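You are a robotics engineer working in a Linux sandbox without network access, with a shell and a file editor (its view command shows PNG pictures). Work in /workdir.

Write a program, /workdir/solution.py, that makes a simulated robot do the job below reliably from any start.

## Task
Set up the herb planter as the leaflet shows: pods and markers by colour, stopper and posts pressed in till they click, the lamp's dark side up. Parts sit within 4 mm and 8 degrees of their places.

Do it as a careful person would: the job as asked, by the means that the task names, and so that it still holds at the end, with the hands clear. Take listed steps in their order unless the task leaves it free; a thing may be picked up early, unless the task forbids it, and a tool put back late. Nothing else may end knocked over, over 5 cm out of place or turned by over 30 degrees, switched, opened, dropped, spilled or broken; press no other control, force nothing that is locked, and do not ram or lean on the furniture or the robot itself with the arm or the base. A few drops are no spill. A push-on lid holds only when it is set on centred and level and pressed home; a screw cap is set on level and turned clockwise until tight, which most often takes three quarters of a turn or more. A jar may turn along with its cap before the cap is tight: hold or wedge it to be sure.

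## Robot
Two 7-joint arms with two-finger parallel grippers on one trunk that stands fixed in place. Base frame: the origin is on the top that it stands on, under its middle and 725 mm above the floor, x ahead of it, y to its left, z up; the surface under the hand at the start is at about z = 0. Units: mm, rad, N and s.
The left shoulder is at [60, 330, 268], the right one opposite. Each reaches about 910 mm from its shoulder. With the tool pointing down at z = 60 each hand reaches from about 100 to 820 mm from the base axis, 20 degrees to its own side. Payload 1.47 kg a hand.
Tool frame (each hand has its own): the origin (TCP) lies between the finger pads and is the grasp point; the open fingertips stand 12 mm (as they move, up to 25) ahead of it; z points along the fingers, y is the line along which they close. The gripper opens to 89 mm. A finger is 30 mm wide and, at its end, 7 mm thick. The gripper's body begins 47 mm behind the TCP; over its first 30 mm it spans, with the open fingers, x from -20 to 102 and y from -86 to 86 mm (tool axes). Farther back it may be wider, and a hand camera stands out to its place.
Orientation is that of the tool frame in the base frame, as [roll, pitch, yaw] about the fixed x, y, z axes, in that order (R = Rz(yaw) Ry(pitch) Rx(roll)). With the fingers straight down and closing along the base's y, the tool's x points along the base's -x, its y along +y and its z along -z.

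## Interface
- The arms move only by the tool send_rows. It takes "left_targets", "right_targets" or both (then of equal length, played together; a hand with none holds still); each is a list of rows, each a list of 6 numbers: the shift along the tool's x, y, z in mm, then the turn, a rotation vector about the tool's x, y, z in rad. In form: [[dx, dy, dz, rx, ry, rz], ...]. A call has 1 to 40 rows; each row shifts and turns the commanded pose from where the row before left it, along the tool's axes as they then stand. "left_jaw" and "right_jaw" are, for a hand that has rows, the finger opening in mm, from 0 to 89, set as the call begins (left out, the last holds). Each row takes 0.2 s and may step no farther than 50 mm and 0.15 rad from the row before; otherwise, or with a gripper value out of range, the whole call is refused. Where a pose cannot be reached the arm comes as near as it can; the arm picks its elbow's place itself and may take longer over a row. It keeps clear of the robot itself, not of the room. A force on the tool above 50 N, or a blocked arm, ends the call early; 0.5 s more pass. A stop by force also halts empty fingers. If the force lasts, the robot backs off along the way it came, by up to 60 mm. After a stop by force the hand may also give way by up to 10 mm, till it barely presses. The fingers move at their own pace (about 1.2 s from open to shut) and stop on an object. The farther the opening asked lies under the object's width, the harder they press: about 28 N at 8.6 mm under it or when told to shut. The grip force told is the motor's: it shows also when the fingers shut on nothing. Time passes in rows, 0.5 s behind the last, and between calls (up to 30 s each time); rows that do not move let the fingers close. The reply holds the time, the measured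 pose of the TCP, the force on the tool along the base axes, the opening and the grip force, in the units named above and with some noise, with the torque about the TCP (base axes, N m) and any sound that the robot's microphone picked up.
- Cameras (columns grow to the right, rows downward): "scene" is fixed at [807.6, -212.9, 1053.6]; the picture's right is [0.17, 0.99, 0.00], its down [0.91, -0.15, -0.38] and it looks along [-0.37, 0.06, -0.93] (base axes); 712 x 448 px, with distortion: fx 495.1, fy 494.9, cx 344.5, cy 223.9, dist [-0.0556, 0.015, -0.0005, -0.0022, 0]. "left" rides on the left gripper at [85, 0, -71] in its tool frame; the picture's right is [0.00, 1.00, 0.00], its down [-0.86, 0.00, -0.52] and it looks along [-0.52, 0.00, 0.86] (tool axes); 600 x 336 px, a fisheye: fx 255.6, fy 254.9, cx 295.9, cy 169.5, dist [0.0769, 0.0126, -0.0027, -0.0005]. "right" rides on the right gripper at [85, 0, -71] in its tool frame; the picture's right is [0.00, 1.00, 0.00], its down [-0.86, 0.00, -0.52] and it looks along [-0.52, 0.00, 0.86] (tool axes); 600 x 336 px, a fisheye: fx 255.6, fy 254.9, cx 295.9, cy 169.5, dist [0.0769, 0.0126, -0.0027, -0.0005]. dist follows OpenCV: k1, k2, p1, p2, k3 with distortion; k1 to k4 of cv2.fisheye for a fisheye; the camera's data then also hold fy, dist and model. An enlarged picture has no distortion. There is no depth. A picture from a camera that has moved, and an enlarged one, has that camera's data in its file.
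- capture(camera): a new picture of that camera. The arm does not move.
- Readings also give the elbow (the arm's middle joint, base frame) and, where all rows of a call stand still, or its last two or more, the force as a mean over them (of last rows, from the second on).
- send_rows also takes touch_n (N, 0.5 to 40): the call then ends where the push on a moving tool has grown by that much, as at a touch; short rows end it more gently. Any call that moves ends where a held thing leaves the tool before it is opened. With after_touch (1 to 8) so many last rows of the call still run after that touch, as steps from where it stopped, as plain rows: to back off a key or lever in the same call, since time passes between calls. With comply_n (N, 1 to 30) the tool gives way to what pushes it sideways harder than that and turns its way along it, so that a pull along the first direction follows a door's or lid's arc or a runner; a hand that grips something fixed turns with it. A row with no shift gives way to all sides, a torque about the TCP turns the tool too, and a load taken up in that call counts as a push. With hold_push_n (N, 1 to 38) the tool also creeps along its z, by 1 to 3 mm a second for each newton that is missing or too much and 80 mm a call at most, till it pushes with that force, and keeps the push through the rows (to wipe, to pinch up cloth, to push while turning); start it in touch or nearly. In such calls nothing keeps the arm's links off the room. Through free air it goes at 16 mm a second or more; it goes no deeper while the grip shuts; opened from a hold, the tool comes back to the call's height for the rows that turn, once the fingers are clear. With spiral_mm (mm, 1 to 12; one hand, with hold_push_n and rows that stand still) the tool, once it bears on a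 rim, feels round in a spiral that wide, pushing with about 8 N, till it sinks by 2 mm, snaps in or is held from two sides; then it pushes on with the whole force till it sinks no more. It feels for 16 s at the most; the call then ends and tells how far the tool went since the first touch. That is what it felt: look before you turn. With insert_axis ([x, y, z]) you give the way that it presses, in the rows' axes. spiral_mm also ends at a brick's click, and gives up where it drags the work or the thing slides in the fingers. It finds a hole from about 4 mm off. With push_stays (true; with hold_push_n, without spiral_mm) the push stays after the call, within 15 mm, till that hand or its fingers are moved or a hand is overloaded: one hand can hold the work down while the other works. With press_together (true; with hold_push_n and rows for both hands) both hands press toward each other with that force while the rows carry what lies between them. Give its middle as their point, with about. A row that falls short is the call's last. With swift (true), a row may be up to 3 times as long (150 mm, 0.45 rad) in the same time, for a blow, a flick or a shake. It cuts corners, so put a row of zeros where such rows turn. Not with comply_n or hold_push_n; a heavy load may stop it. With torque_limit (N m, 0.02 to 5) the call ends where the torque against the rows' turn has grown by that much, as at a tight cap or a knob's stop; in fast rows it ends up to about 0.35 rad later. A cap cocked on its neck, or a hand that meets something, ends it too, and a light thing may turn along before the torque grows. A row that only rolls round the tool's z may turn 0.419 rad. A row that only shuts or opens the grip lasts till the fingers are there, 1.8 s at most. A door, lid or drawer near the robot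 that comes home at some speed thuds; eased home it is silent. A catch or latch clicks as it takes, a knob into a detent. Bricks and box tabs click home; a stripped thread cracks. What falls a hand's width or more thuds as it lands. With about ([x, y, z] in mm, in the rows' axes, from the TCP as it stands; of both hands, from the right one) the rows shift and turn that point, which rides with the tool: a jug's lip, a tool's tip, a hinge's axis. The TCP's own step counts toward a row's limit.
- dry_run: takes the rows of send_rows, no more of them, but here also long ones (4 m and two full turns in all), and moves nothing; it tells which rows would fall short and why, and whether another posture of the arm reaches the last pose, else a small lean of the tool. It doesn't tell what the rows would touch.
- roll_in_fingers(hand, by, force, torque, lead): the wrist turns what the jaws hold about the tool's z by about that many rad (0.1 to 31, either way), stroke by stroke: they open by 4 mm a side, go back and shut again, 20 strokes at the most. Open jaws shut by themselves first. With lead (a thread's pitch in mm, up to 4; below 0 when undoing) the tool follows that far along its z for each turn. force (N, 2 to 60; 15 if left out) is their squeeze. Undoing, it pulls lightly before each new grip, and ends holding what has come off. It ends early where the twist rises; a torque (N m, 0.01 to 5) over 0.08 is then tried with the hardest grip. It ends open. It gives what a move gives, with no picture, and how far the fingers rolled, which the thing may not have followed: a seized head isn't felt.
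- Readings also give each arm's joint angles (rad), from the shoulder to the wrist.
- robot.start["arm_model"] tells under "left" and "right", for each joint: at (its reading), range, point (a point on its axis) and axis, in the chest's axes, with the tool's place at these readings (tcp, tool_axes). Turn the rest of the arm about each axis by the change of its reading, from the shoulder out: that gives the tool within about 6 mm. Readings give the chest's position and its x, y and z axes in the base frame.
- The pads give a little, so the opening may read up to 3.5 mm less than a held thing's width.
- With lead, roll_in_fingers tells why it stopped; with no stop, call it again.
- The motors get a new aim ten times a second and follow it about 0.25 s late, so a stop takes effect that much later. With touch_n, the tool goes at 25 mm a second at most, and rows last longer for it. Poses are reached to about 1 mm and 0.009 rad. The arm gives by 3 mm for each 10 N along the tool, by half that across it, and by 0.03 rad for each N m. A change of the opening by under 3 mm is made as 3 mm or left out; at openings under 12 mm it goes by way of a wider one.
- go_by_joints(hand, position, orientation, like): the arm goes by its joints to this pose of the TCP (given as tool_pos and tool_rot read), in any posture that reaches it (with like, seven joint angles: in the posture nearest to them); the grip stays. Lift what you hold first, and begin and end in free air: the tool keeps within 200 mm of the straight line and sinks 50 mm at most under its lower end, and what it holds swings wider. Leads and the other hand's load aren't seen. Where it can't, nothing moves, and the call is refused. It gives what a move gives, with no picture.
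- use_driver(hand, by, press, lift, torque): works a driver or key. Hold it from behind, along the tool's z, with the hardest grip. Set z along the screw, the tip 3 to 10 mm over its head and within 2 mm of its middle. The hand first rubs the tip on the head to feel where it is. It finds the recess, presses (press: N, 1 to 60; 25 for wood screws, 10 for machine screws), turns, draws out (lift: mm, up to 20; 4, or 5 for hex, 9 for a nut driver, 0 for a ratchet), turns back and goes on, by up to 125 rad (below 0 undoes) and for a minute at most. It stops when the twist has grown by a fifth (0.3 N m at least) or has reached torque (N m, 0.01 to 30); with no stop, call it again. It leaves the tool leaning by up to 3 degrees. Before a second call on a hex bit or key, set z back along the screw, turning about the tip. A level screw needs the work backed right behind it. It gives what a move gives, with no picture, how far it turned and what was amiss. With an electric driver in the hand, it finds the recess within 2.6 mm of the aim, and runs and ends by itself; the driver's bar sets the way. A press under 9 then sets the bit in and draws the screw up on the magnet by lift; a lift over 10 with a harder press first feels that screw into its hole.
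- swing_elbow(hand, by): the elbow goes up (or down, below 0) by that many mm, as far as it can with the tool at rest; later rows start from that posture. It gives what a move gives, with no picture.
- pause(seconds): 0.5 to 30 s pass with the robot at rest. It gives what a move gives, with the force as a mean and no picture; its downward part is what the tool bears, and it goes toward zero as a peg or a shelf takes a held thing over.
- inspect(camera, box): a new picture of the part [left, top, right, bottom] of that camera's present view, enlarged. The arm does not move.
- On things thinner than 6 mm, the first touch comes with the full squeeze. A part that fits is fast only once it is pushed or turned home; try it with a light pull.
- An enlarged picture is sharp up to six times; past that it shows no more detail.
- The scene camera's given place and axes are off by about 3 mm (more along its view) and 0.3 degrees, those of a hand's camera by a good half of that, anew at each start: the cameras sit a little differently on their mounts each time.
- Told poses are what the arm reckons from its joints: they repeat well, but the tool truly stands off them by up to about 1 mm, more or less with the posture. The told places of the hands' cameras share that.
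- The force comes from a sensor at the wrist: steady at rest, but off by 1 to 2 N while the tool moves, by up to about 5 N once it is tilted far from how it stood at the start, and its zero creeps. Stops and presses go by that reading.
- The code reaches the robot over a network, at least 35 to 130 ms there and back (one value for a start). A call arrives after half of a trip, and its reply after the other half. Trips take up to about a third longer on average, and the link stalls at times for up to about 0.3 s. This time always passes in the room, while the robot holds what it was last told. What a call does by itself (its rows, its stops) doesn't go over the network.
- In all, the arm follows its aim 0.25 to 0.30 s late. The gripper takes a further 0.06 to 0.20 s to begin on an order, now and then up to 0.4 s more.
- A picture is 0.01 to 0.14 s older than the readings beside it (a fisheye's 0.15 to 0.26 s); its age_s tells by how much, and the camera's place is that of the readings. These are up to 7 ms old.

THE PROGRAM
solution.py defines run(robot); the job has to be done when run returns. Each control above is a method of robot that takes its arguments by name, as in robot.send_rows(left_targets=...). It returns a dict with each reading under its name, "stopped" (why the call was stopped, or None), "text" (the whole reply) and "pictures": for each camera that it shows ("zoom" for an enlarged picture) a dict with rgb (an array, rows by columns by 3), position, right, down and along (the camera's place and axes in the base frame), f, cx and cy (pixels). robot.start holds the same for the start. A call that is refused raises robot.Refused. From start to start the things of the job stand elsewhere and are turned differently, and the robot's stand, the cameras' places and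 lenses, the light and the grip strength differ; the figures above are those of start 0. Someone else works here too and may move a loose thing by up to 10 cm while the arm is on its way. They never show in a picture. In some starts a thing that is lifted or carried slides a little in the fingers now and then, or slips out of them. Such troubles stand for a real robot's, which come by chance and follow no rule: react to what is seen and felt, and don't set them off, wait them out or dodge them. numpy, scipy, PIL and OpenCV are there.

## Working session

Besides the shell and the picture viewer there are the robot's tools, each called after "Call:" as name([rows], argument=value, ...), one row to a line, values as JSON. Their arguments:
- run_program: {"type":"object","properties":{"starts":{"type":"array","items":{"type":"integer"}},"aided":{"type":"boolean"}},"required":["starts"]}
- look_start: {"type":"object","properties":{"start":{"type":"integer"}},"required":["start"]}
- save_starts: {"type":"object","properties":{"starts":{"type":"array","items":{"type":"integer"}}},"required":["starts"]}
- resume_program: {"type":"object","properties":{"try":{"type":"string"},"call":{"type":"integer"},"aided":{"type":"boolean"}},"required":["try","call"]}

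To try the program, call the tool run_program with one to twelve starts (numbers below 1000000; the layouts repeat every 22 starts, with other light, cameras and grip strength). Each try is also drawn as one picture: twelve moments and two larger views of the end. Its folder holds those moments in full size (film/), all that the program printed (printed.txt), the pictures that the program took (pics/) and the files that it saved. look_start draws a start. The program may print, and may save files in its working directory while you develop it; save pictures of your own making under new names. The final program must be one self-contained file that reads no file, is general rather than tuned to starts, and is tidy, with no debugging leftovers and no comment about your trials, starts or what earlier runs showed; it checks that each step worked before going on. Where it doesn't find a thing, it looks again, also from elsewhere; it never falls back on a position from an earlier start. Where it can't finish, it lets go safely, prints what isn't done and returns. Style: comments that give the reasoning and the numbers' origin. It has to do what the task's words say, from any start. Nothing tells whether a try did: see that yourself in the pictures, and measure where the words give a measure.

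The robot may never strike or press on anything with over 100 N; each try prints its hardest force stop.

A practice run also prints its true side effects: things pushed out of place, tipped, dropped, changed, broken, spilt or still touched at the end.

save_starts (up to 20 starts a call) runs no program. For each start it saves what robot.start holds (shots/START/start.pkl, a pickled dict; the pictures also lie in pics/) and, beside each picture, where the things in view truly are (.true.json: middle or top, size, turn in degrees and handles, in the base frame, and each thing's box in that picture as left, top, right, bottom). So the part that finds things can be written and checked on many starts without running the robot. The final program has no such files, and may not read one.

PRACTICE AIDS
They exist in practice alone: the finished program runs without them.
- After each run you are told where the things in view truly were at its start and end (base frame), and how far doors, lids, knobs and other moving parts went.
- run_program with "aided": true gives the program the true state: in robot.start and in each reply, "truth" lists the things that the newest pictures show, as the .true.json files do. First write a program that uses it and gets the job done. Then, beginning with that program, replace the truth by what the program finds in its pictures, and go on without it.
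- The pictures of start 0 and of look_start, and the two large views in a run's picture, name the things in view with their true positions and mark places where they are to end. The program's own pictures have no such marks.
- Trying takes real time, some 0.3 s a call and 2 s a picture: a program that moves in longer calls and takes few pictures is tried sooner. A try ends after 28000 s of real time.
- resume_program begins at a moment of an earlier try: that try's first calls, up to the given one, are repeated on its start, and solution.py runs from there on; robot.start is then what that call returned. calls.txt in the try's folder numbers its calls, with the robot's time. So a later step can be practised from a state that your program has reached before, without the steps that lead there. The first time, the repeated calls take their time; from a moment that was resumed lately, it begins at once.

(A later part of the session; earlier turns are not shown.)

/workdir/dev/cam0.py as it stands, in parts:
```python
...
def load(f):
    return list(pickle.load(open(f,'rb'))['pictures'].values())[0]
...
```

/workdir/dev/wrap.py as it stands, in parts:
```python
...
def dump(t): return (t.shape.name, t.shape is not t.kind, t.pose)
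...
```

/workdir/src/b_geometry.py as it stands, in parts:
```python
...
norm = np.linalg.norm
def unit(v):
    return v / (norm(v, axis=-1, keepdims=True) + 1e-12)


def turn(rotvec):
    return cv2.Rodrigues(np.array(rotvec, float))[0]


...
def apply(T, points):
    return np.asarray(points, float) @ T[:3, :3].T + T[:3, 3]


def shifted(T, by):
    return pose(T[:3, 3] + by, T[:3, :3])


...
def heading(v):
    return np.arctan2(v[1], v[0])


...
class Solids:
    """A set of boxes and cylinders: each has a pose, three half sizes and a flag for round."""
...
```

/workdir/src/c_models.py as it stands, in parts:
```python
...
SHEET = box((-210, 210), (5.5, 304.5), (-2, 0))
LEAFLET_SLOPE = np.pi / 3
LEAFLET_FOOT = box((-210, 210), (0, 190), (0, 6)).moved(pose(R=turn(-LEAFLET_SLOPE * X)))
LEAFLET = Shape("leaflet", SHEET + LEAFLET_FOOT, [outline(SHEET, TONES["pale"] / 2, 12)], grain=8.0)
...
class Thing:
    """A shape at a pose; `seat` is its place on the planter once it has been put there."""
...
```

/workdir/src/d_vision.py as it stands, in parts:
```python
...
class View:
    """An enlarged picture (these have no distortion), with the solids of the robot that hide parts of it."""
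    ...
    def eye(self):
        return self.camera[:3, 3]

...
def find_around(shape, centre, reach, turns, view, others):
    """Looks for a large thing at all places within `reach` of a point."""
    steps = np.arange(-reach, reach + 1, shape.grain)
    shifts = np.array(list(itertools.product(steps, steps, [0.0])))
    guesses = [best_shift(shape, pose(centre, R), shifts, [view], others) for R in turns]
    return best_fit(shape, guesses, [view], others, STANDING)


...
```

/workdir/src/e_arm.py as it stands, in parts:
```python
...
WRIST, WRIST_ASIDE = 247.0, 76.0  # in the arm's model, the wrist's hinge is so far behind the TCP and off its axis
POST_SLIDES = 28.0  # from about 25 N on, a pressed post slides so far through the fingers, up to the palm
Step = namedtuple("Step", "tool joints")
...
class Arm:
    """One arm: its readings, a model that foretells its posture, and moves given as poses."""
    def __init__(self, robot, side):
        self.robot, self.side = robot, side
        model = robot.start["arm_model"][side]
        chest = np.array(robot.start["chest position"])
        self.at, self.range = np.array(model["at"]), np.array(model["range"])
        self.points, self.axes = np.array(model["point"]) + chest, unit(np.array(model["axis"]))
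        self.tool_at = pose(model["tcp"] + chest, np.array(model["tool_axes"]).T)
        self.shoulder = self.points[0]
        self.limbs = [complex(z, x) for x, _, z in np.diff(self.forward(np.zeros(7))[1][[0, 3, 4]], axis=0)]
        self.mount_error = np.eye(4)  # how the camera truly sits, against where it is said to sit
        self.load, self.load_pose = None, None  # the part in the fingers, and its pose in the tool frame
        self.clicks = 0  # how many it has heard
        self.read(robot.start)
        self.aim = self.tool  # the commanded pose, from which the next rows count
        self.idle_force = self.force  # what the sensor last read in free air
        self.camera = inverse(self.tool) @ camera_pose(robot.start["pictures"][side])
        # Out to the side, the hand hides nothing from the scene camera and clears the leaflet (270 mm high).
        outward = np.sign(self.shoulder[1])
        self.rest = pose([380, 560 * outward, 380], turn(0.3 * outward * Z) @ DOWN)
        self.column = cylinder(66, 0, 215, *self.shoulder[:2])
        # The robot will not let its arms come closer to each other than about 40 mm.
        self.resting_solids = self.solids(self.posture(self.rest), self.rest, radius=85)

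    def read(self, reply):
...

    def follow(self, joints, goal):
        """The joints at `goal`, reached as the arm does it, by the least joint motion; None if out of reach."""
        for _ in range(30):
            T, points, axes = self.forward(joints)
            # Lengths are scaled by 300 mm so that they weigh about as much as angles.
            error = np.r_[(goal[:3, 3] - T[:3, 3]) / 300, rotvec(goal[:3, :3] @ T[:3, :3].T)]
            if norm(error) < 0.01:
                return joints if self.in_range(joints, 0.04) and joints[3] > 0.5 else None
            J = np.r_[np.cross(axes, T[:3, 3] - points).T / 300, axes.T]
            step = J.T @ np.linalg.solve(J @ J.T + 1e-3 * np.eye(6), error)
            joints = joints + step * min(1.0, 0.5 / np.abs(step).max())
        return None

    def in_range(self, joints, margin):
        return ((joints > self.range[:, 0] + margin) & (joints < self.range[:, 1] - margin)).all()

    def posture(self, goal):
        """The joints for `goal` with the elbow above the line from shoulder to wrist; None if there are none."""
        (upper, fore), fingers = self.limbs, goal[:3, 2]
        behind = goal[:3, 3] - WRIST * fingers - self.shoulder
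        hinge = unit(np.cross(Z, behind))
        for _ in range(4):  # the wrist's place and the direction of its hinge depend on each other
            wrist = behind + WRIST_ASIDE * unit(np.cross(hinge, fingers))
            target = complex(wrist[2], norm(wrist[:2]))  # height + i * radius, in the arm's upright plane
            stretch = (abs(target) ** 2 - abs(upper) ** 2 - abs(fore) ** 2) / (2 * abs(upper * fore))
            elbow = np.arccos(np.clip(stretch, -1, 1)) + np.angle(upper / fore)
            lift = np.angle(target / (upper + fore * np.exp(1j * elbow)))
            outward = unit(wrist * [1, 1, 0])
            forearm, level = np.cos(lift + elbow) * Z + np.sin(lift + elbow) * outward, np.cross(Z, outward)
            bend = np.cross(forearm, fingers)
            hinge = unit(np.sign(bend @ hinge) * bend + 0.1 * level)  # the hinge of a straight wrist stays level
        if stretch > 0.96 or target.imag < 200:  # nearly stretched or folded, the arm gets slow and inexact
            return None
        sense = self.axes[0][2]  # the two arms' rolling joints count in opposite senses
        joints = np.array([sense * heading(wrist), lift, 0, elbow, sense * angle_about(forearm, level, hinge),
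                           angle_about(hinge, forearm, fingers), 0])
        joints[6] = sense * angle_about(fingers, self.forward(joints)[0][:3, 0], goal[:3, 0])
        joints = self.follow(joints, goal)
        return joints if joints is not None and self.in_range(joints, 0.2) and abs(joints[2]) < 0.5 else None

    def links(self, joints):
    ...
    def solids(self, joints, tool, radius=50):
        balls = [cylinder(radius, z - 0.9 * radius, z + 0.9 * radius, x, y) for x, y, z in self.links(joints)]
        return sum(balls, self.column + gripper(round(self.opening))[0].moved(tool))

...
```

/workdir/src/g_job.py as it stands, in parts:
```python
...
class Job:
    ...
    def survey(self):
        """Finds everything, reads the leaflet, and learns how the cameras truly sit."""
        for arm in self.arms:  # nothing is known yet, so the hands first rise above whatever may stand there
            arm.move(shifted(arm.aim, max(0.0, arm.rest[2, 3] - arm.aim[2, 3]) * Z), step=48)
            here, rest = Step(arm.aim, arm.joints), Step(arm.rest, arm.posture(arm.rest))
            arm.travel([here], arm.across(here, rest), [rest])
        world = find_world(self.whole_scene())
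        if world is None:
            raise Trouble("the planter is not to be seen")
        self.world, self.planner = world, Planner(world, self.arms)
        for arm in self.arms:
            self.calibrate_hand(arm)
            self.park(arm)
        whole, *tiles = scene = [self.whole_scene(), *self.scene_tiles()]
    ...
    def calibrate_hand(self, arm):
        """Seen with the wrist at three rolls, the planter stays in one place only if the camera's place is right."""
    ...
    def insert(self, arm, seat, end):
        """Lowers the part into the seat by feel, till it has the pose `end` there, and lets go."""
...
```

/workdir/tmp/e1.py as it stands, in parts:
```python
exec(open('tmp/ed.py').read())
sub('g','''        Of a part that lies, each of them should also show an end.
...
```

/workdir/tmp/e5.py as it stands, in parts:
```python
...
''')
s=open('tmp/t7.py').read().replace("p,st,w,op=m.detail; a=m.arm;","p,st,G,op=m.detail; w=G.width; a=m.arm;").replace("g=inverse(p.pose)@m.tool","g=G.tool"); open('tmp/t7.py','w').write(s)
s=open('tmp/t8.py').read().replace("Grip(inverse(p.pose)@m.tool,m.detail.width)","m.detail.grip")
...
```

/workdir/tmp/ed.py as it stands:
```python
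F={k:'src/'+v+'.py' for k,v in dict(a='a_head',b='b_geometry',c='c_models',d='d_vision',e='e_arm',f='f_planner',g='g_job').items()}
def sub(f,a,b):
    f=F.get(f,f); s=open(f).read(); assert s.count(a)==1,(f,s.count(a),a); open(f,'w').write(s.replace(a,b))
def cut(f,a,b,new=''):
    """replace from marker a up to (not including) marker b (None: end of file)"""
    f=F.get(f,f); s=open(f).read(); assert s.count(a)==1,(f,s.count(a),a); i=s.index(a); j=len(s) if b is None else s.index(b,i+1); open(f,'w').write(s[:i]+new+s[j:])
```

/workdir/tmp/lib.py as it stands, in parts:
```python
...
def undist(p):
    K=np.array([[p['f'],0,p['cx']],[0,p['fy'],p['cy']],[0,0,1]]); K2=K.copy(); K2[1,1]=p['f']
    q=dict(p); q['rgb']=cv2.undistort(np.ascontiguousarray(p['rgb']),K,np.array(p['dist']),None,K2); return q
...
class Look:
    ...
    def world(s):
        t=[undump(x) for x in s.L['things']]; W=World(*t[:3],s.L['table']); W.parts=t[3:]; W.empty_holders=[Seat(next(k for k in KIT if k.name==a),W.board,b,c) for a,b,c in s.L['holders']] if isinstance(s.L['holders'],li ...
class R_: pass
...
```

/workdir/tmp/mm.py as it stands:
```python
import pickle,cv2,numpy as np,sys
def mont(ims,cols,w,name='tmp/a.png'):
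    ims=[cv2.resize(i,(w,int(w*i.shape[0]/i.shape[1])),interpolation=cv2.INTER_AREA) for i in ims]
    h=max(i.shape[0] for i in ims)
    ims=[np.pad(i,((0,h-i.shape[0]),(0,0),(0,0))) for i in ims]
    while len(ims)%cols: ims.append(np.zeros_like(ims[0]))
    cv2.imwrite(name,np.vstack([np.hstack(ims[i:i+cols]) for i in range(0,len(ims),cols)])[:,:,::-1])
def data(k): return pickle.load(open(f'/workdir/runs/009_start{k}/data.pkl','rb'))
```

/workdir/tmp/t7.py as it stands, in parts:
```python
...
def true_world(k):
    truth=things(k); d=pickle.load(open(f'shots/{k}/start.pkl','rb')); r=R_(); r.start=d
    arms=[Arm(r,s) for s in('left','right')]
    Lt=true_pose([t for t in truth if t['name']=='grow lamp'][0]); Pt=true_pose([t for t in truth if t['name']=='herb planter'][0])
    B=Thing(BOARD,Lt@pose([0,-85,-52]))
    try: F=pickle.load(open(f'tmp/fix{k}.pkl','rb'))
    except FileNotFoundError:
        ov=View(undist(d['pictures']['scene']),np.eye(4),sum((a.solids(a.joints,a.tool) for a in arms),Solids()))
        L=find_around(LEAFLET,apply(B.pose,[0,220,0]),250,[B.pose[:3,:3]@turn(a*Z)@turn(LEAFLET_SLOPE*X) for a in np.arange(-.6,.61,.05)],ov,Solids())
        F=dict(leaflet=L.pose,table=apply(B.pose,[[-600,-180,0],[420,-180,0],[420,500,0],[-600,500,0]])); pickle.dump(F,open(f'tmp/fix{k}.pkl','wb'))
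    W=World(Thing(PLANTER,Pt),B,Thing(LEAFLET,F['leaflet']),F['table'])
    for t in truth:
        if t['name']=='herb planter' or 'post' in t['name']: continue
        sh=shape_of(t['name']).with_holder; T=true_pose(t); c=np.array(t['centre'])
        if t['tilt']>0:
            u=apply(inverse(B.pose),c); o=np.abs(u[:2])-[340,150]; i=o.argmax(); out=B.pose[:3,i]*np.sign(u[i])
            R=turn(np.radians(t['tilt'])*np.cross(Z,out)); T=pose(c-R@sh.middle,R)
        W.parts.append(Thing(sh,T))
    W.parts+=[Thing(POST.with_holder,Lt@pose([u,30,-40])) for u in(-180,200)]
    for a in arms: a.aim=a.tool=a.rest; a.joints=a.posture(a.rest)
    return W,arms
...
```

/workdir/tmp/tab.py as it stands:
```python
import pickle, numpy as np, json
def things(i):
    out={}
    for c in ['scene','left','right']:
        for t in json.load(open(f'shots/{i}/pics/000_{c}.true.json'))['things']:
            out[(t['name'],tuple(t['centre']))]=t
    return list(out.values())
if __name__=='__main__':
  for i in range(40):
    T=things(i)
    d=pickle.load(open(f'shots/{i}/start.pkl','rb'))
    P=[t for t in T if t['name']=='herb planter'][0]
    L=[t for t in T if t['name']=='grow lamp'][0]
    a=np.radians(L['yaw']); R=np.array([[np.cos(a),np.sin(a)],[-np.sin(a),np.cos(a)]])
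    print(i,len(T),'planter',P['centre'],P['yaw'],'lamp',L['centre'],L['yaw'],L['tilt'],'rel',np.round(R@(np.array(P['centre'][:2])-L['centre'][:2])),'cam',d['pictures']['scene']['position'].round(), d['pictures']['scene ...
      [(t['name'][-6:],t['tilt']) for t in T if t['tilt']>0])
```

View /workdir/tmp/o.png

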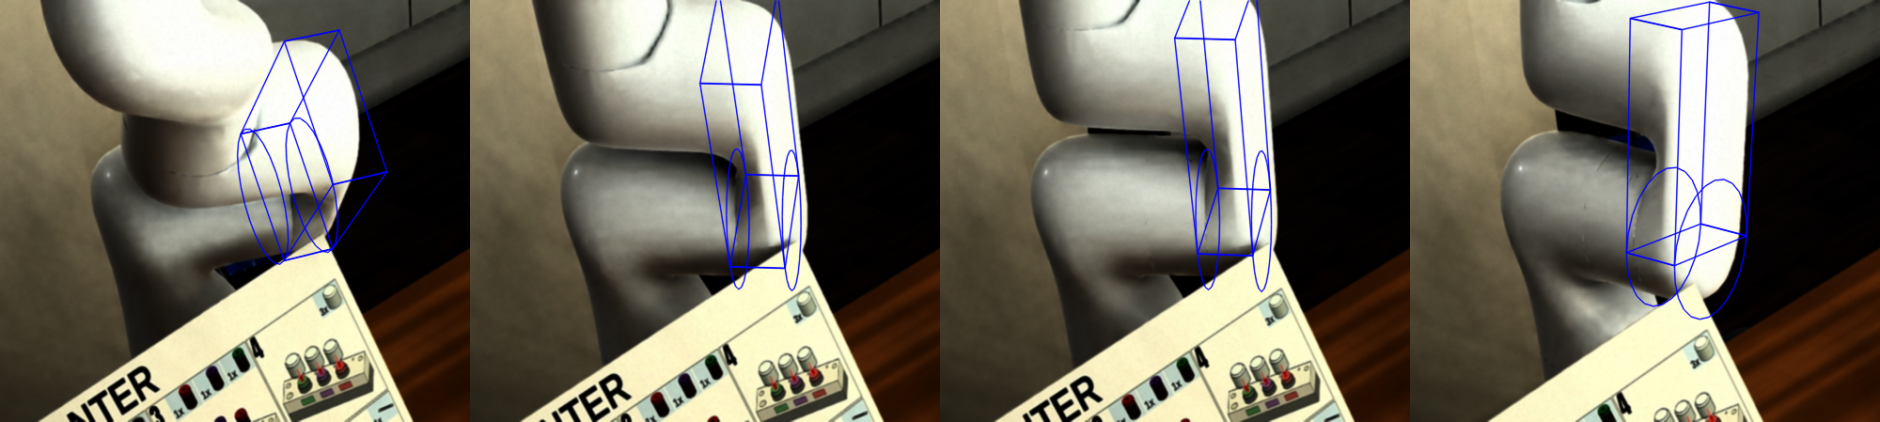

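```bash
cd /workdir && python3 - <<'E'
exec(open('tmp/ed.py').read())
sub('e','''        # The robot will not let its arms come closer to each other than about 40 mm.
        self.resting_solids = self.solids(self.posture(self.rest), self.rest, radius=85)
''','''        self.resting_solids = None
        self.limit_shoulder(0.15)  # till the table has been seen, the shoulder's housing stays turned to the rear

    def limit_shoulder(self, least_heading):
        """Keeps the first joint from turning farther to the right; the upper arm's roll then has to stand in for it."""
        self.range[0] = np.sort(self.sense * np.array([least_heading, np.abs(self.range[0]).max()]))
        # The robot will not let its arms come closer to each other than about 40 mm.
        self.resting_solids = self.solids(self.posture(self.rest), self.rest, radius=85)

    def keep_shoulder_off(self, leaflet):
        """The housing on the shoulder's left is level with the leaflet's top edge, and would push it along."""
        edge = apply(leaflet.pose, TOP_EDGE) - self.shoulder
        limits = [heading(point) - np.arccos(min(1.0, HOUSING[0] / norm(point[:2])))
                  for point in edge if norm(point[:2]) < norm(HOUSING) + 15]
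        self.limit_shoulder(min(0.35, max(limits, default=-2.0)))  # any more, and the arm could not get to its rest
''')
sub('e','''        self.shoulder = self.points[0]
''','''        self.shoulder = self.points[0]
        self.sense = self.axes[0][2]  # the two arms' rolling joints count in opposite senses
''')
sub('e','''        sense = self.axes[0][2]  # the two arms' rolling joints count in opposite senses
''','')
sub('e','''        (upper, fore), fingers = self.limbs, goal[:3, 2]
''','''        (upper, fore), fingers, sense = self.limbs, goal[:3, 2], self.sense
''')
sub('e','''        joints = self.follow(joints, goal)
        return joints if joints is not None and self.in_range(joints, 0.2) and abs(joints[2]) < 0.5 else None
''','''        excess = joints[0] - np.clip(joints[0], *self.range[0] + [0.22, -0.22])
        joints[[0, 2]] += -excess, excess
        joints = self.follow(joints, goal, shoulder_turns=not excess)
        if joints is None or abs(joints[2]) > min(1.6, 0.5 + 2 * abs(excess)):
            return None
        return joints if self.in_range(joints, 0.2) else None
''')
sub('e','def follow(self, joints, goal):','def follow(self, joints, goal, shoulder_turns=True):')
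sub('e','''axes.T]
''','''axes.T]
            J[:, 0] *= shoulder_turns
''')
sub('e','''POST_SLIDES = 28.0''','''HOUSING = (60.0, 108.0)  # how far the shoulder's housing reaches ahead and to the left when the upper arm leans forward
POST_SLIDES = 28.0''')
sub('c','''LEAFLET_SLOPE = np.pi / 3
''','''TOP_EDGE = np.linspace([-210, 304.5, 0], [210, 304.5, 0], 43)
LEAFLET_SLOPE = np.pi / 3
''')
sub('g','''        for arm in self.arms:
            self.calibrate_hand(arm)
''','''        for arm in self.arms:
            arm.keep_shoulder_off(world.leaflet)
            self.calibrate_hand(arm)
''')
sub('tmp/t7.py',"    for a in arms: a.aim=a.tool=a.rest;","    for a in arms: a.keep_shoulder_off(W.leaflet); a.aim=a.tool=a.rest;")
E
cat > tmp/v5.py <<'E'
import sys; sys.path.insert(0,'tmp')
from lib import *
from tab import things
push=float(sys.argv[1])
try: O=pickle.load(open('tmp/leaf0.pkl','rb'))
except FileNotFoundError:
    O={}
    for k in range(22):
        d=pickle.load(open(f'shots/{k}/start.pkl','rb')); r=R_(); r.start=d; arms=[Arm(r,s) for s in('left','right')]
        ov=View(undist(d['pictures']['scene']),np.eye(4),sum((a.solids(a.joints,a.tool) for a in arms),Solids())); T=pickle.load(open(f'tmp/fix{k}.pkl','rb'))['leaflet']
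        L=find_around(LEAFLET,T[:3,3],60,[turn(a*Z)@T[:3,:3] for a in np.arange(-.2,.21,.025)],ov,Solids()); O[k]=(L.pose,L.share,T)
    pickle.dump(O,open('tmp/leaf0.pkl','wb'))
for k,(T,s,T1) in O.items():
    F=pickle.load(open(f'tmp/fix{k}.pkl','rb')); o=[]
    for U in (T1,T): v=(apply(U,TOP_EDGE)-[60,-330,0])*[1,1,0]; v=v[norm(v,axis=1).argmin()]; o.append('%.0f@%.2f'%(norm(v),heading(v)))
    F['leaflet']=shifted(T,-push*unit(v)+push*np.cross(Z,unit(v))); pickle.dump(F,open(f'tmp/fix{k}.pkl','wb'))
    r=R_(); r.start=pickle.load(open(f'shots/{k}/start.pkl','rb')); a=Arm(r,'right'); j0=a.posture(a.rest); a.keep_shoulder_off(Thing(LEAFLET,F['leaflet']))
    if len(sys.argv)>2: print(k,'s%.2f'%s,'pushed/original',*o,'limit %.2f'%a.range[0,0],'rest',a.posture(a.rest),'start j1',a.joints[0])
print(j0)
E
python3 tmp/v5.py 0 v
```

```text
0 s0.80 pushed/original 95@-0.09 90@-0.14 limit -0.97 rest [-0.62 -0.27  0.    1.88  0.    1.53 -0.32] start j1 1.203
1 s0.67 pushed/original 131@-0.48 126@-0.47 limit -1.55 rest [-0.62 -0.27  0.    1.88  0.    1.53 -0.32] start j1 -1.054
2 s0.96 pushed/original 115@0.55 117@0.55 limit -0.36 rest [-0.14 -0.3  -0.4   1.88 -0.11  1.53 -0.22] start j1 1.066
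3 s1.00 pushed/original 129@0.71 123@0.81 limit -0.22 rest [ 0.   -0.32 -0.51  1.88 -0.15  1.54 -0.18] start j1 1.082
4 s0.54 pushed/original 117@0.58 93@0.72 limit -0.09 rest [ 0.13 -0.34 -0.6   1.88 -0.19  1.55 -0.14] start j1 1.367
5 s0.88 pushed/original 125@0.29 129@0.29 limit -0.68 rest [-0.46 -0.27 -0.14  1.89 -0.04  1.53 -0.29] start j1 1.426
6 s0.86 pushed/original 103@0.02 102@-0.02 limit -0.96 rest [-0.62 -0.27  0.    1.89  0.    1.53 -0.32] start j1 1.037
7 s0.99 pushed/original 121@0.45 121@0.50 limit -0.43 rest [-0.21 -0.29 -0.34  1.88 -0.1   1.53 -0.23] start j1 1.093
8 s0.81 pushed/original 116@0.56 111@0.67 limit -0.21 rest [ 0.01 -0.32 -0.51  1.88 -0.15  1.54 -0.18] start j1 1.285
9 s0.94 pushed/original 122@-0.14 123@-0.22 limit -1.28 rest [-0.62 -0.27  0.    1.88  0.    1.53 -0.32] start j1 1.073
10 s0.75 pushed/original 113@0.48 105@0.57 limit -0.22 rest [-0.   -0.32 -0.5   1.88 -0.15  1.54 -0.18] start j1 0.803
11 s0.73 pushed/original 124@0.62 124@0.56 limit -0.36 rest [-0.14 -0.3  -0.4   1.88 -0.11  1.53 -0.22] start j1 0.717
12 s0.97 pushed/original 139@-0.13 144@-0.16 limit -2.00 rest [-0.62 -0.27  0.    1.88 -0.    1.53 -0.32] start j1 1.129
13 s0.93 pushed/original 348@0.41 344@0.40 limit -2.00 rest [-0.62 -0.27  0.    1.88 -0.    1.53 -0.32] start j1 0.531
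14 s0.25 pushed/original 113@0.43 107@0.19 limit -0.28 rest [-0.06 -0.31 -0.46  1.88 -0.13  1.54 -0.2 ] start j1 1.248
15 s0.92 pushed/original 123@-0.00 116@-0.03 limit -1.05 rest [-0.62 -0.27  0.    1.88  0.    1.53 -0.32] start j1 1.066
16 s0.87 pushed/original 123@0.51 127@0.56 limit -0.48 rest [-0.26 -0.29 -0.3   1.89 -0.08  1.53 -0.24] start j1 1.34
17 s1.00 pushed/original 125@0.68 109@1.04 limit 0.05 rest [ 0.27 -0.38 -0.7   1.88 -0.24  1.56 -0.09] start j1 1.082
18 s0.97 pushed/original 381@0.35 381@0.35 limit -2.00 rest [-0.62 -0.27  0.    1.88  0.    1.53 -0.32] start j1 0.445
19 s0.96 pushed/original 112@0.44 107@0.59 limit -0.26 rest [-0.04 -0.31 -0.47  1.88 -0.14  1.54 -0.19] start j1 1.25
20 s0.96 pushed/original 133@0.78 132@0.92 limit -0.18 rest [ 0.04 -0.32 -0.54  1.88 -0.16  1.54 -0.17] start j1 1.094
21 s0.79 pushed/original 136@0.78 113@0.81 limit 0.11 rest [ 0.33 -0.41 -0.74  1.88 -0.27  1.57 -0.07] start j1 1.011
[ 0.37 -0.42 -0.77  1.88 -0.28  1.57 -0.05]
```

```bash
cd /workdir && ls && ls runs | tail -5 && cat src/e_arm.py && cat tmp/v5.py && cat tmp/v6.py
```

```text
__pycache__
build.sh
dev
final_v1.py
final_v2.py
pics
runs
shots
solution.py
src
start0
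tmp
035_start240
035_start241
035_start242
036_start241
037_start241
# ---------------------------------------------------------------------------------------- the arms

DOWN = np.diag([1.0, -1.0, -1.0])  # fingers straight down, the hand camera on the +x side

FULLY_OPEN = 89
WRIST, WRIST_ASIDE = 247.0, 76.0  # in the arm's model, the wrist's hinge is so far behind the TCP and off its axis
HOUSING = (60.0, 108.0)  # how far the shoulder's housing reaches ahead and to the left when the upper arm leans forward
POST_SLIDES = 28.0  # from about 25 N on, a pressed post slides so far through the fingers, up to the palm
Step = namedtuple("Step", "tool joints")


class Trouble(Exception):
    """A step did not work; the job looks again and tries anew."""


def link_reach(opening):
    """A finger rides on two parallel 55 mm links: how far they reach outward and forward."""
    outward = opening / 2 - 9.0
    return outward, np.sqrt(55.0 ** 2 - outward ** 2)


def fingertip(opening):
    """How far the fingertips stand ahead of the TCP: 12 when open, 25 when nearly shut."""
    return link_reach(opening)[1] - 30.0


@lru_cache(None)
def gripper(opening):
    """The gripper's solids in the tool frame (measured in pictures of it) and points on their surface."""
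    pad, tip = opening / 2, fingertip(opening)
    outward, forward = link_reach(opening)
    pivot = np.array([0, 35.0, -91.0])
    joint = pivot + [0, outward, forward]
    knuckle = pivot + turn(-0.38 * X) @ (joint - pivot) * 0.9
    finger = (box((-16, 16), (pad, pad + 7.5), (tip - 40, tip))
              + box((-9, 9), (pad + 7.5, pad + 14), (tip - 40, tip - 8))
              + box((-14, 14), (pad + 4, pad + 18), (tip - 54, tip - 40))
              + bar(joint, [0, pad + 11, tip - 46], 12, 7.5)
              + bar(knuckle - 0.2 * (joint - knuckle), joint, 7, 7.5) + bar(pivot, knuckle, 7, 7))
    fingers = finger + finger.moved(spin(np.pi))
    body = (box((-24, 30), (-52, 52), (-75, -47)) + box((-35, 36), (-51, 51), (-150, -75))
            + box((-57, -35), (-25, 25), (-122, -82)))
    camera = box((75, 109), (-13, 13), (-101, -67)) + bar([35, 0, -122], [85, 0, -88], 7, 6)
    points = np.vstack(fingers.surfaces(8) + (body + camera).surfaces(13))
    return fingers + body, points[points[:, 2] > -125]


class Arm:
    """One arm: its readings, a model that foretells its posture, and moves given as poses."""

    def __init__(self, robot, side):
        self.robot, self.side = robot, side
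        model = robot.start["arm_model"][side]
        chest = np.array(robot.start["chest position"])
        self.at, self.range = np.array(model["at"]), np.array(model["range"])
        self.points, self.axes = np.array(model["point"]) + chest, unit(np.array(model["axis"]))
        self.tool_at = pose(model["tcp"] + chest, np.array(model["tool_axes"]).T)
        self.shoulder = self.points[0]
        self.sense = self.axes[0][2]  # the two arms' rolling joints count in opposite senses
        self.limbs = [complex(z, x) for x, _, z in np.diff(self.forward(np.zeros(7))[1][[0, 3, 4]], axis=0)]
        self.mount_error = np.eye(4)  # how the camera truly sits, against where it is said to sit
        self.load, self.load_pose = None, None  # the part in the fingers, and its pose in the tool frame
        self.clicks = 0  # how many it has heard
        self.read(robot.start)
        self.aim = self.tool  # the commanded pose, from which the next rows count
        self.idle_force = self.force  # what the sensor last read in free air
        self.camera = inverse(self.tool) @ camera_pose(robot.start["pictures"][side])
        # Out to the side, the hand hides nothing from the scene camera and clears the leaflet (270 mm high).
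        outward = np.sign(self.shoulder[1])
        self.rest = pose([380, 560 * outward, 380], turn(0.3 * outward * Z) @ DOWN)
        self.column = cylinder(66, 0, 215, *self.shoulder[:2])
        self.resting_solids = None
        self.limit_shoulder(0.15)  # till the table has been seen, the shoulder's housing stays turned to the rear

    def limit_shoulder(self, least_heading):
        """Keeps the first joint from turning farther to the right; the upper arm's roll then has to stand in for it."""
        self.range[0] = np.sort(self.sense * np.array([least_heading, np.abs(self.range[0]).max()]))
        # The robot will not let its arms come closer to each other than about 40 mm.
        self.resting_solids = self.solids(self.posture(self.rest), self.rest, radius=85)

    def keep_shoulder_off(self, leaflet):
        """The housing on the shoulder's left is level with the leaflet's top edge, and would push it along."""
        edge = apply(leaflet.pose, TOP_EDGE) - self.shoulder
        limits = [heading(point) - np.arccos(min(1.0, HOUSING[0] / norm(point[:2])))
                  for point in edge if norm(point[:2]) < norm(HOUSING) + 15]
        self.limit_shoulder(min(0.35, max(limits, default=-2.0)))  # any more, and the arm could not get to its rest

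    def read(self, reply):
        side = self.side
        roll, pitch, yaw = reply[side + "_tool_rot"]
        self.tool = pose(reply[side + "_tool_pos"], turn(yaw * Z) @ turn(pitch * Y) @ turn(roll * X))
        self.joints = np.array(reply[side + "_joint angles"])
        self.force = np.array(reply[side + "_contact_force"])
        self.opening, self.squeeze = reply[side + "_grip_width"], reply[side + "_grip_force"]
        self.clicks += len(re.findall("heard:.*(snap|click)", reply["text"]))
        if self.load:
            self.load.pose = self.tool @ self.load_pose

    def forward(self, joints):
        """The tool's pose, and each joint's point and axis, for these joint angles."""
        R, t, points, axes = np.eye(3), np.zeros(3), [], []
        for point, axis, change in zip(self.points, self.axes, joints - self.at):
            points.append(R @ point + t)
            axes.append(R @ axis)
            R = R @ turn(axis * change)
            t = points[-1] - R @ point
        return pose(t, R) @ self.tool_at, np.array(points), np.array(axes)

    def follow(self, joints, goal, shoulder_turns=True):
        """The joints at `goal`, reached as the arm does it, by the least joint motion; None if out of reach."""
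        for _ in range(30):
            T, points, axes = self.forward(joints)
            # Lengths are scaled by 300 mm so that they weigh about as much as angles.
            error = np.r_[(goal[:3, 3] - T[:3, 3]) / 300, rotvec(goal[:3, :3] @ T[:3, :3].T)]
            if norm(error) < 0.01:
                return joints if self.in_range(joints, 0.04) and joints[3] > 0.5 else None
            J = np.r_[np.cross(axes, T[:3, 3] - points).T / 300, axes.T]
            J[:, 0] *= shoulder_turns
            step = J.T @ np.linalg.solve(J @ J.T + 1e-3 * np.eye(6), error)
            joints = joints + step * min(1.0, 0.5 / np.abs(step).max())
        return None

    def in_range(self, joints, margin):
        return ((joints > self.range[:, 0] + margin) & (joints < self.range[:, 1] - margin)).all()

    def posture(self, goal):
        """The joints for `goal` with the elbow above the line from shoulder to wrist; None if there are none."""
        (upper, fore), fingers, sense = self.limbs, goal[:3, 2], self.sense
        behind = goal[:3, 3] - WRIST * fingers - self.shoulder
        hinge = unit(np.cross(Z, behind))
        for _ in range(4):  # the wrist's place and the direction of its hinge depend on each other
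            wrist = behind + WRIST_ASIDE * unit(np.cross(hinge, fingers))
            target = complex(wrist[2], norm(wrist[:2]))  # height + i * radius, in the arm's upright plane
            stretch = (abs(target) ** 2 - abs(upper) ** 2 - abs(fore) ** 2) / (2 * abs(upper * fore))
            elbow = np.arccos(np.clip(stretch, -1, 1)) + np.angle(upper / fore)
            lift = np.angle(target / (upper + fore * np.exp(1j * elbow)))
            outward = unit(wrist * [1, 1, 0])
            forearm, level = np.cos(lift + elbow) * Z + np.sin(lift + elbow) * outward, np.cross(Z, outward)
            bend = np.cross(forearm, fingers)
            hinge = unit(np.sign(bend @ hinge) * bend + 0.1 * level)  # the hinge of a straight wrist stays level
        if stretch > 0.96 or target.imag < 200:  # nearly stretched or folded, the arm gets slow and inexact
            return None
        joints = np.array([sense * heading(wrist), lift, 0, elbow, sense * angle_about(forearm, level, hinge),
                           angle_about(hinge, forearm, fingers), 0])
        joints[6] = sense * angle_about(fingers, self.forward(joints)[0][:3, 0], goal[:3, 0])
        excess = joints[0] - np.clip(joints[0], *self.range[0] + [0.22, -0.22])
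        joints[[0, 2]] += -excess, excess
        joints = self.follow(joints, goal, shoulder_turns=not excess)
        if joints is None or abs(joints[2]) > min(1.6, 0.5 + 2 * abs(excess)):
            return None
        return joints if self.in_range(joints, 0.2) else None

    def links(self, joints):
        """Centres of balls of 48 mm radius that fill the links, with the housings beside joints 2, 4 and 6."""
        T, p, a = self.forward(joints)
        share = np.linspace(0, 1, 6)[:, None]
        forearm_end = p[4] + a[4] * ((p[3] - p[4]) @ a[4])
        upper, fore = p[1] + share * (p[2] - p[1]), p[4] + share * (forearm_end - p[4])
        wrist = T[:3, 3] - np.array([[160], [205], [250]]) * T[:3, 2]
        housings = [middle + out * axis for middle, axis, outs in
                    ((upper[1], a[1], (-55, 70)), (p[3], a[3], (-55, 55)),
                     (fore[4], a[3], (-40, 40)), (p[5], a[5], (-40, 40))) for out in outs]
        return np.vstack([upper[1:], fore, wrist, housings])

    def solids(self, joints, tool, radius=50):
        balls = [cylinder(radius, z - 0.9 * radius, z + 0.9 * radius, x, y) for x, y, z in self.links(joints)]
        return sum(balls, self.column + gripper(round(self.opening))[0].moved(tool))

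    def send(self, path, jaw=None, **options):
        """Plays a list of poses as rows, 40 to a call, and returns the last reply."""
        path = [T for A, B in zip([self.aim, *path], path) for T in between(A, B, 49, 0.149)]
        for first in range(0, len(path), 40):
            poses = path[first:first + 40]
            steps = [inverse(A) @ B for A, B in zip([self.aim, *poses], poses)]
            options[self.side + "_targets"] = [np.r_[T[:3, 3], rotvec(T[:3, :3])].round(6).tolist() for T in steps]
            if jaw is not None:
                options[self.side + "_jaw"] = float(min(jaw, FULLY_OPEN))
            reply = self.robot.send_rows(**options)
            self.read(reply)
            fell_short = "out of reach" in reply["text"]
            self.aim = self.tool if reply["stopped"] or fell_short else poses[-1]
            if fell_short:
                raise Trouble(f"the {self.side} hand fell short of its aim")
            if reply["stopped"]:
                break
        return reply

    def move(self, goal, jaw=None, step=30, **options):
        return self.send(between(self.aim, goal, step), jaw, **options)

    def set_fingers(self, opening):
        self.send([self.aim], opening)

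    def settle(self, goal, points):
        """The joints stick, which leaves the tool up to 1 mm off. Nudges it till these points of it are in place."""
        for _ in range(3):
            if norm(apply(goal, points) - apply(self.tool, points), axis=1).max() < 0.55:
                break
            self.move(goal @ inverse(self.tool) @ self.aim)

    @property
    def push(self):
        return self.force - self.idle_force

    def nudge(self, up):
        """Under load the arm bends outward, which would jam a part or drag the planter; so the aim gives way."""
        return self.move(shifted(self.aim, 0.2 * self.push * [1, 1, 0] + up * Z))

    def press_till_click(self):
        """A push fit takes up to 35 N. The arm gives by 0.3 mm for each newton, and stops at 50 N."""
        clicks, start = self.clicks, self.tool
        for _ in range(36):
            if self.clicks > clicks or norm(self.push) > 42 or apart(self.tool, start) > POST_SLIDES + 3:
                break
            if self.nudge(-min(2, 0.3 * (45 - self.push[2])))["stopped"]:
                break
            log('   nudge', self.tool[:3, 3], self.push)  #DEV
        self.ease_off()

    def ease_off(self):
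        """Takes the push away, so that the arm does not spring when the fingers open."""
        for _ in range(12):
            if self.push[2] < 2 and norm(self.push[:2]) < 2:
                break
            self.nudge(np.clip(0.3 * self.push[2], 0, 3))
            log('   ease', self.tool[:3, 3], self.push)  #DEV
        self.aim = self.tool

    def feel_for_hole(self):
        self.send([self.aim] * 2, hold_push_n=8, spiral_mm=4, insert_axis=(-self.aim[2, :3]).tolist())
        self.aim = self.tool
        self.ease_off()

    def shaft(self, T, joints):
        """Steps straight up from pose T, as far as the arm gets or there can be need."""
        steps = []
        while joints is not None and not (steps and T[2, 3] > 470):
            steps.append(Step(T, joints))
            T = shifted(T, 35 * Z)
            joints = self.follow(joints, T)
        return steps

    def across(self, first, last):
        """Steps of about a row's length from one step to another, in which all joints turn evenly."""
        coarse = [self.forward(joints)[0] for joints in np.linspace(first.joints, last.joints, 5)]
        length = max(max(apart(A, B) / 44, norm(rotvec(A[:3, :3].T @ B[:3, :3])) / 0.13)
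                     for A, B in zip(coarse, coarse[1:]))
        inner = np.linspace(first.joints, last.joints, int(4 * length) + 2)[1:-1]
        return [Step(self.forward(joints)[0], joints) for joints in inner] + [last]

    def keeps_posture(self, joints, steps):
        """Whether rows along the steps, in which the arm picks its own joint angles, stay close to theirs."""
        for step in steps:
            joints = self.follow(joints, step.tool)
            if joints is None or np.abs(joints - step.joints).max() > (0.6 if self.load else 0.1):
                return False
        return True

    def go_by_joints(self, steps):
        """Goes to the last of the steps by the joints; where the robot refuses that, in two halves."""
        tool, joints = steps[-1]
        angles = [np.arctan2(tool[2, 1], tool[2, 2]), np.arctan2(-tool[2, 0], norm(tool[:2, 0])), heading(tool[:, 0])]
        try:
            reply = self.robot.go_by_joints(hand=self.side, position=tool[:3, 3].tolist(),
                                            orientation=[float(a) for a in angles], like=joints.tolist())
        except self.robot.Refused:
            log('refused', len(steps), tool[:3, 3], joints)  #DEV
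            if len(steps) == 1:
                raise
            self.go_by_joints(steps[:len(steps) // 2])
            return self.go_by_joints(steps[len(steps) // 2:])
        self.read(reply)
        self.aim = self.tool if reply["stopped"] else tool
        self.expect_free(reply)

    def expect_free(self, reply):
        if reply["stopped"]:
            raise Trouble(f"the {self.side} hand was stopped on its way")

    def travel(self, rise, across, descent, jaw=None):
        """Goes up, across and down. Rows are gentler on a load, but going by the joints sets the posture right."""
        rows = rise[1:] + across + descent[1:]
        if not self.keeps_posture(rise[-1].joints, across + descent):
            self.expect_free(self.send([step.tool for step in rise], jaw))
            # Over a dozen steps the joints' way is straight enough for the robot to take it as it is.
            for first in range(0, len(across), 12):
                self.go_by_joints(across[first:first + 12])
            rows = descent[1:]
        if rows:
            self.expect_free(self.send([step.tool for step in rows], jaw))
        goal = descent[-1].tool
        if apart(self.tool, goal) > 3:  # after a stop the robot's aim can differ from the one kept here
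            self.aim = self.tool
            self.expect_free(self.move(goal))
        self.aim, self.idle_force = goal, self.force


import sys; sys.path.insert(0,'tmp')
from lib import *
from tab import things
push=float(sys.argv[1])
try: O=pickle.load(open('tmp/leaf0.pkl','rb'))
except FileNotFoundError:
    O={}
    for k in range(22):
        d=pickle.load(open(f'shots/{k}/start.pkl','rb')); r=R_(); r.start=d; arms=[Arm(r,s) for s in('left','right')]
        ov=View(undist(d['pictures']['scene']),np.eye(4),sum((a.solids(a.joints,a.tool) for a in arms),Solids())); T=pickle.load(open(f'tmp/fix{k}.pkl','rb'))['leaflet']
        L=find_around(LEAFLET,T[:3,3],60,[turn(a*Z)@T[:3,:3] for a in np.arange(-.2,.21,.025)],ov,Solids()); O[k]=(L.pose,L.share,T)
    pickle.dump(O,open('tmp/leaf0.pkl','wb'))
for k,(T,s,T1) in O.items():
    F=pickle.load(open(f'tmp/fix{k}.pkl','rb')); o=[]
    for U in (T1,T): v=(apply(U,TOP_EDGE)-[60,-330,0])*[1,1,0]; v=v[norm(v,axis=1).argmin()]; o.append('%.0f@%.2f'%(norm(v),heading(v)))
    F['leaflet']=shifted(T,-push*unit(v)+push*np.cross(Z,unit(v))); pickle.dump(F,open(f'tmp/fix{k}.pkl','wb'))
    r=R_(); r.start=pickle.load(open(f'shots/{k}/start.pkl','rb')); a=Arm(r,'right'); j0=a.posture(a.rest); a.keep_shoulder_off(Thing(LEAFLET,F['leaflet']))
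    if len(sys.argv)>2: print(k,'s%.2f'%s,'pushed/original',*o,'limit %.2f'%a.range[0,0],'rest',a.posture(a.rest),'start j1',a.joints[0])
print(j0)
exec(open('tmp/lib.py').read())
import os
g=np.c_[np.arange(-210,211,2.),np.full(211,304.5),np.zeros(211)]
for d in sorted(glob.glob('runs/034_*')+glob.glob('runs/035_*')):
    k=int(d.split('start')[1])
    fs=sorted(glob.glob(d+'/pics/*zoom.png'),key=lambda f:int(os.path.basename(f).split('_')[0]))
    v1=View(loadpic(fs[0]),np.eye(4),Solids()); W=find_world(v1)
    fr=sorted(glob.glob(d+'/film/*.png')); a,b=[cv2.imread(f,0) for f in (fr[0],fr[-1])]
    pts=apply(W.leaflet.pose,np.array([[x,y,0] for x in(-170,0,170) for y in(50,150,250)]))
    out=[]
    for P,uv in zip(pts,v1.pixels(pts)*640/712):
        u,v=uv.astype(int)
        if min(u,v)<14: continue
        t=b[v-13:v+13,u-13:u+13]; x0,y0=max(0,u-45),max(0,v-45); r=cv2.matchTemplate(a[y0:v+45,x0:u+45],t,cv2.TM_CCOEFF_NORMED); _,m,_,loc=cv2.minMaxLoc(r)
        if m>.75: out.append(round(norm(np.array(loc)+[x0+13-u,y0+13-v])*v1.pixel_size(P)*712/640))
    print(k%22,'moved mm',out)
```

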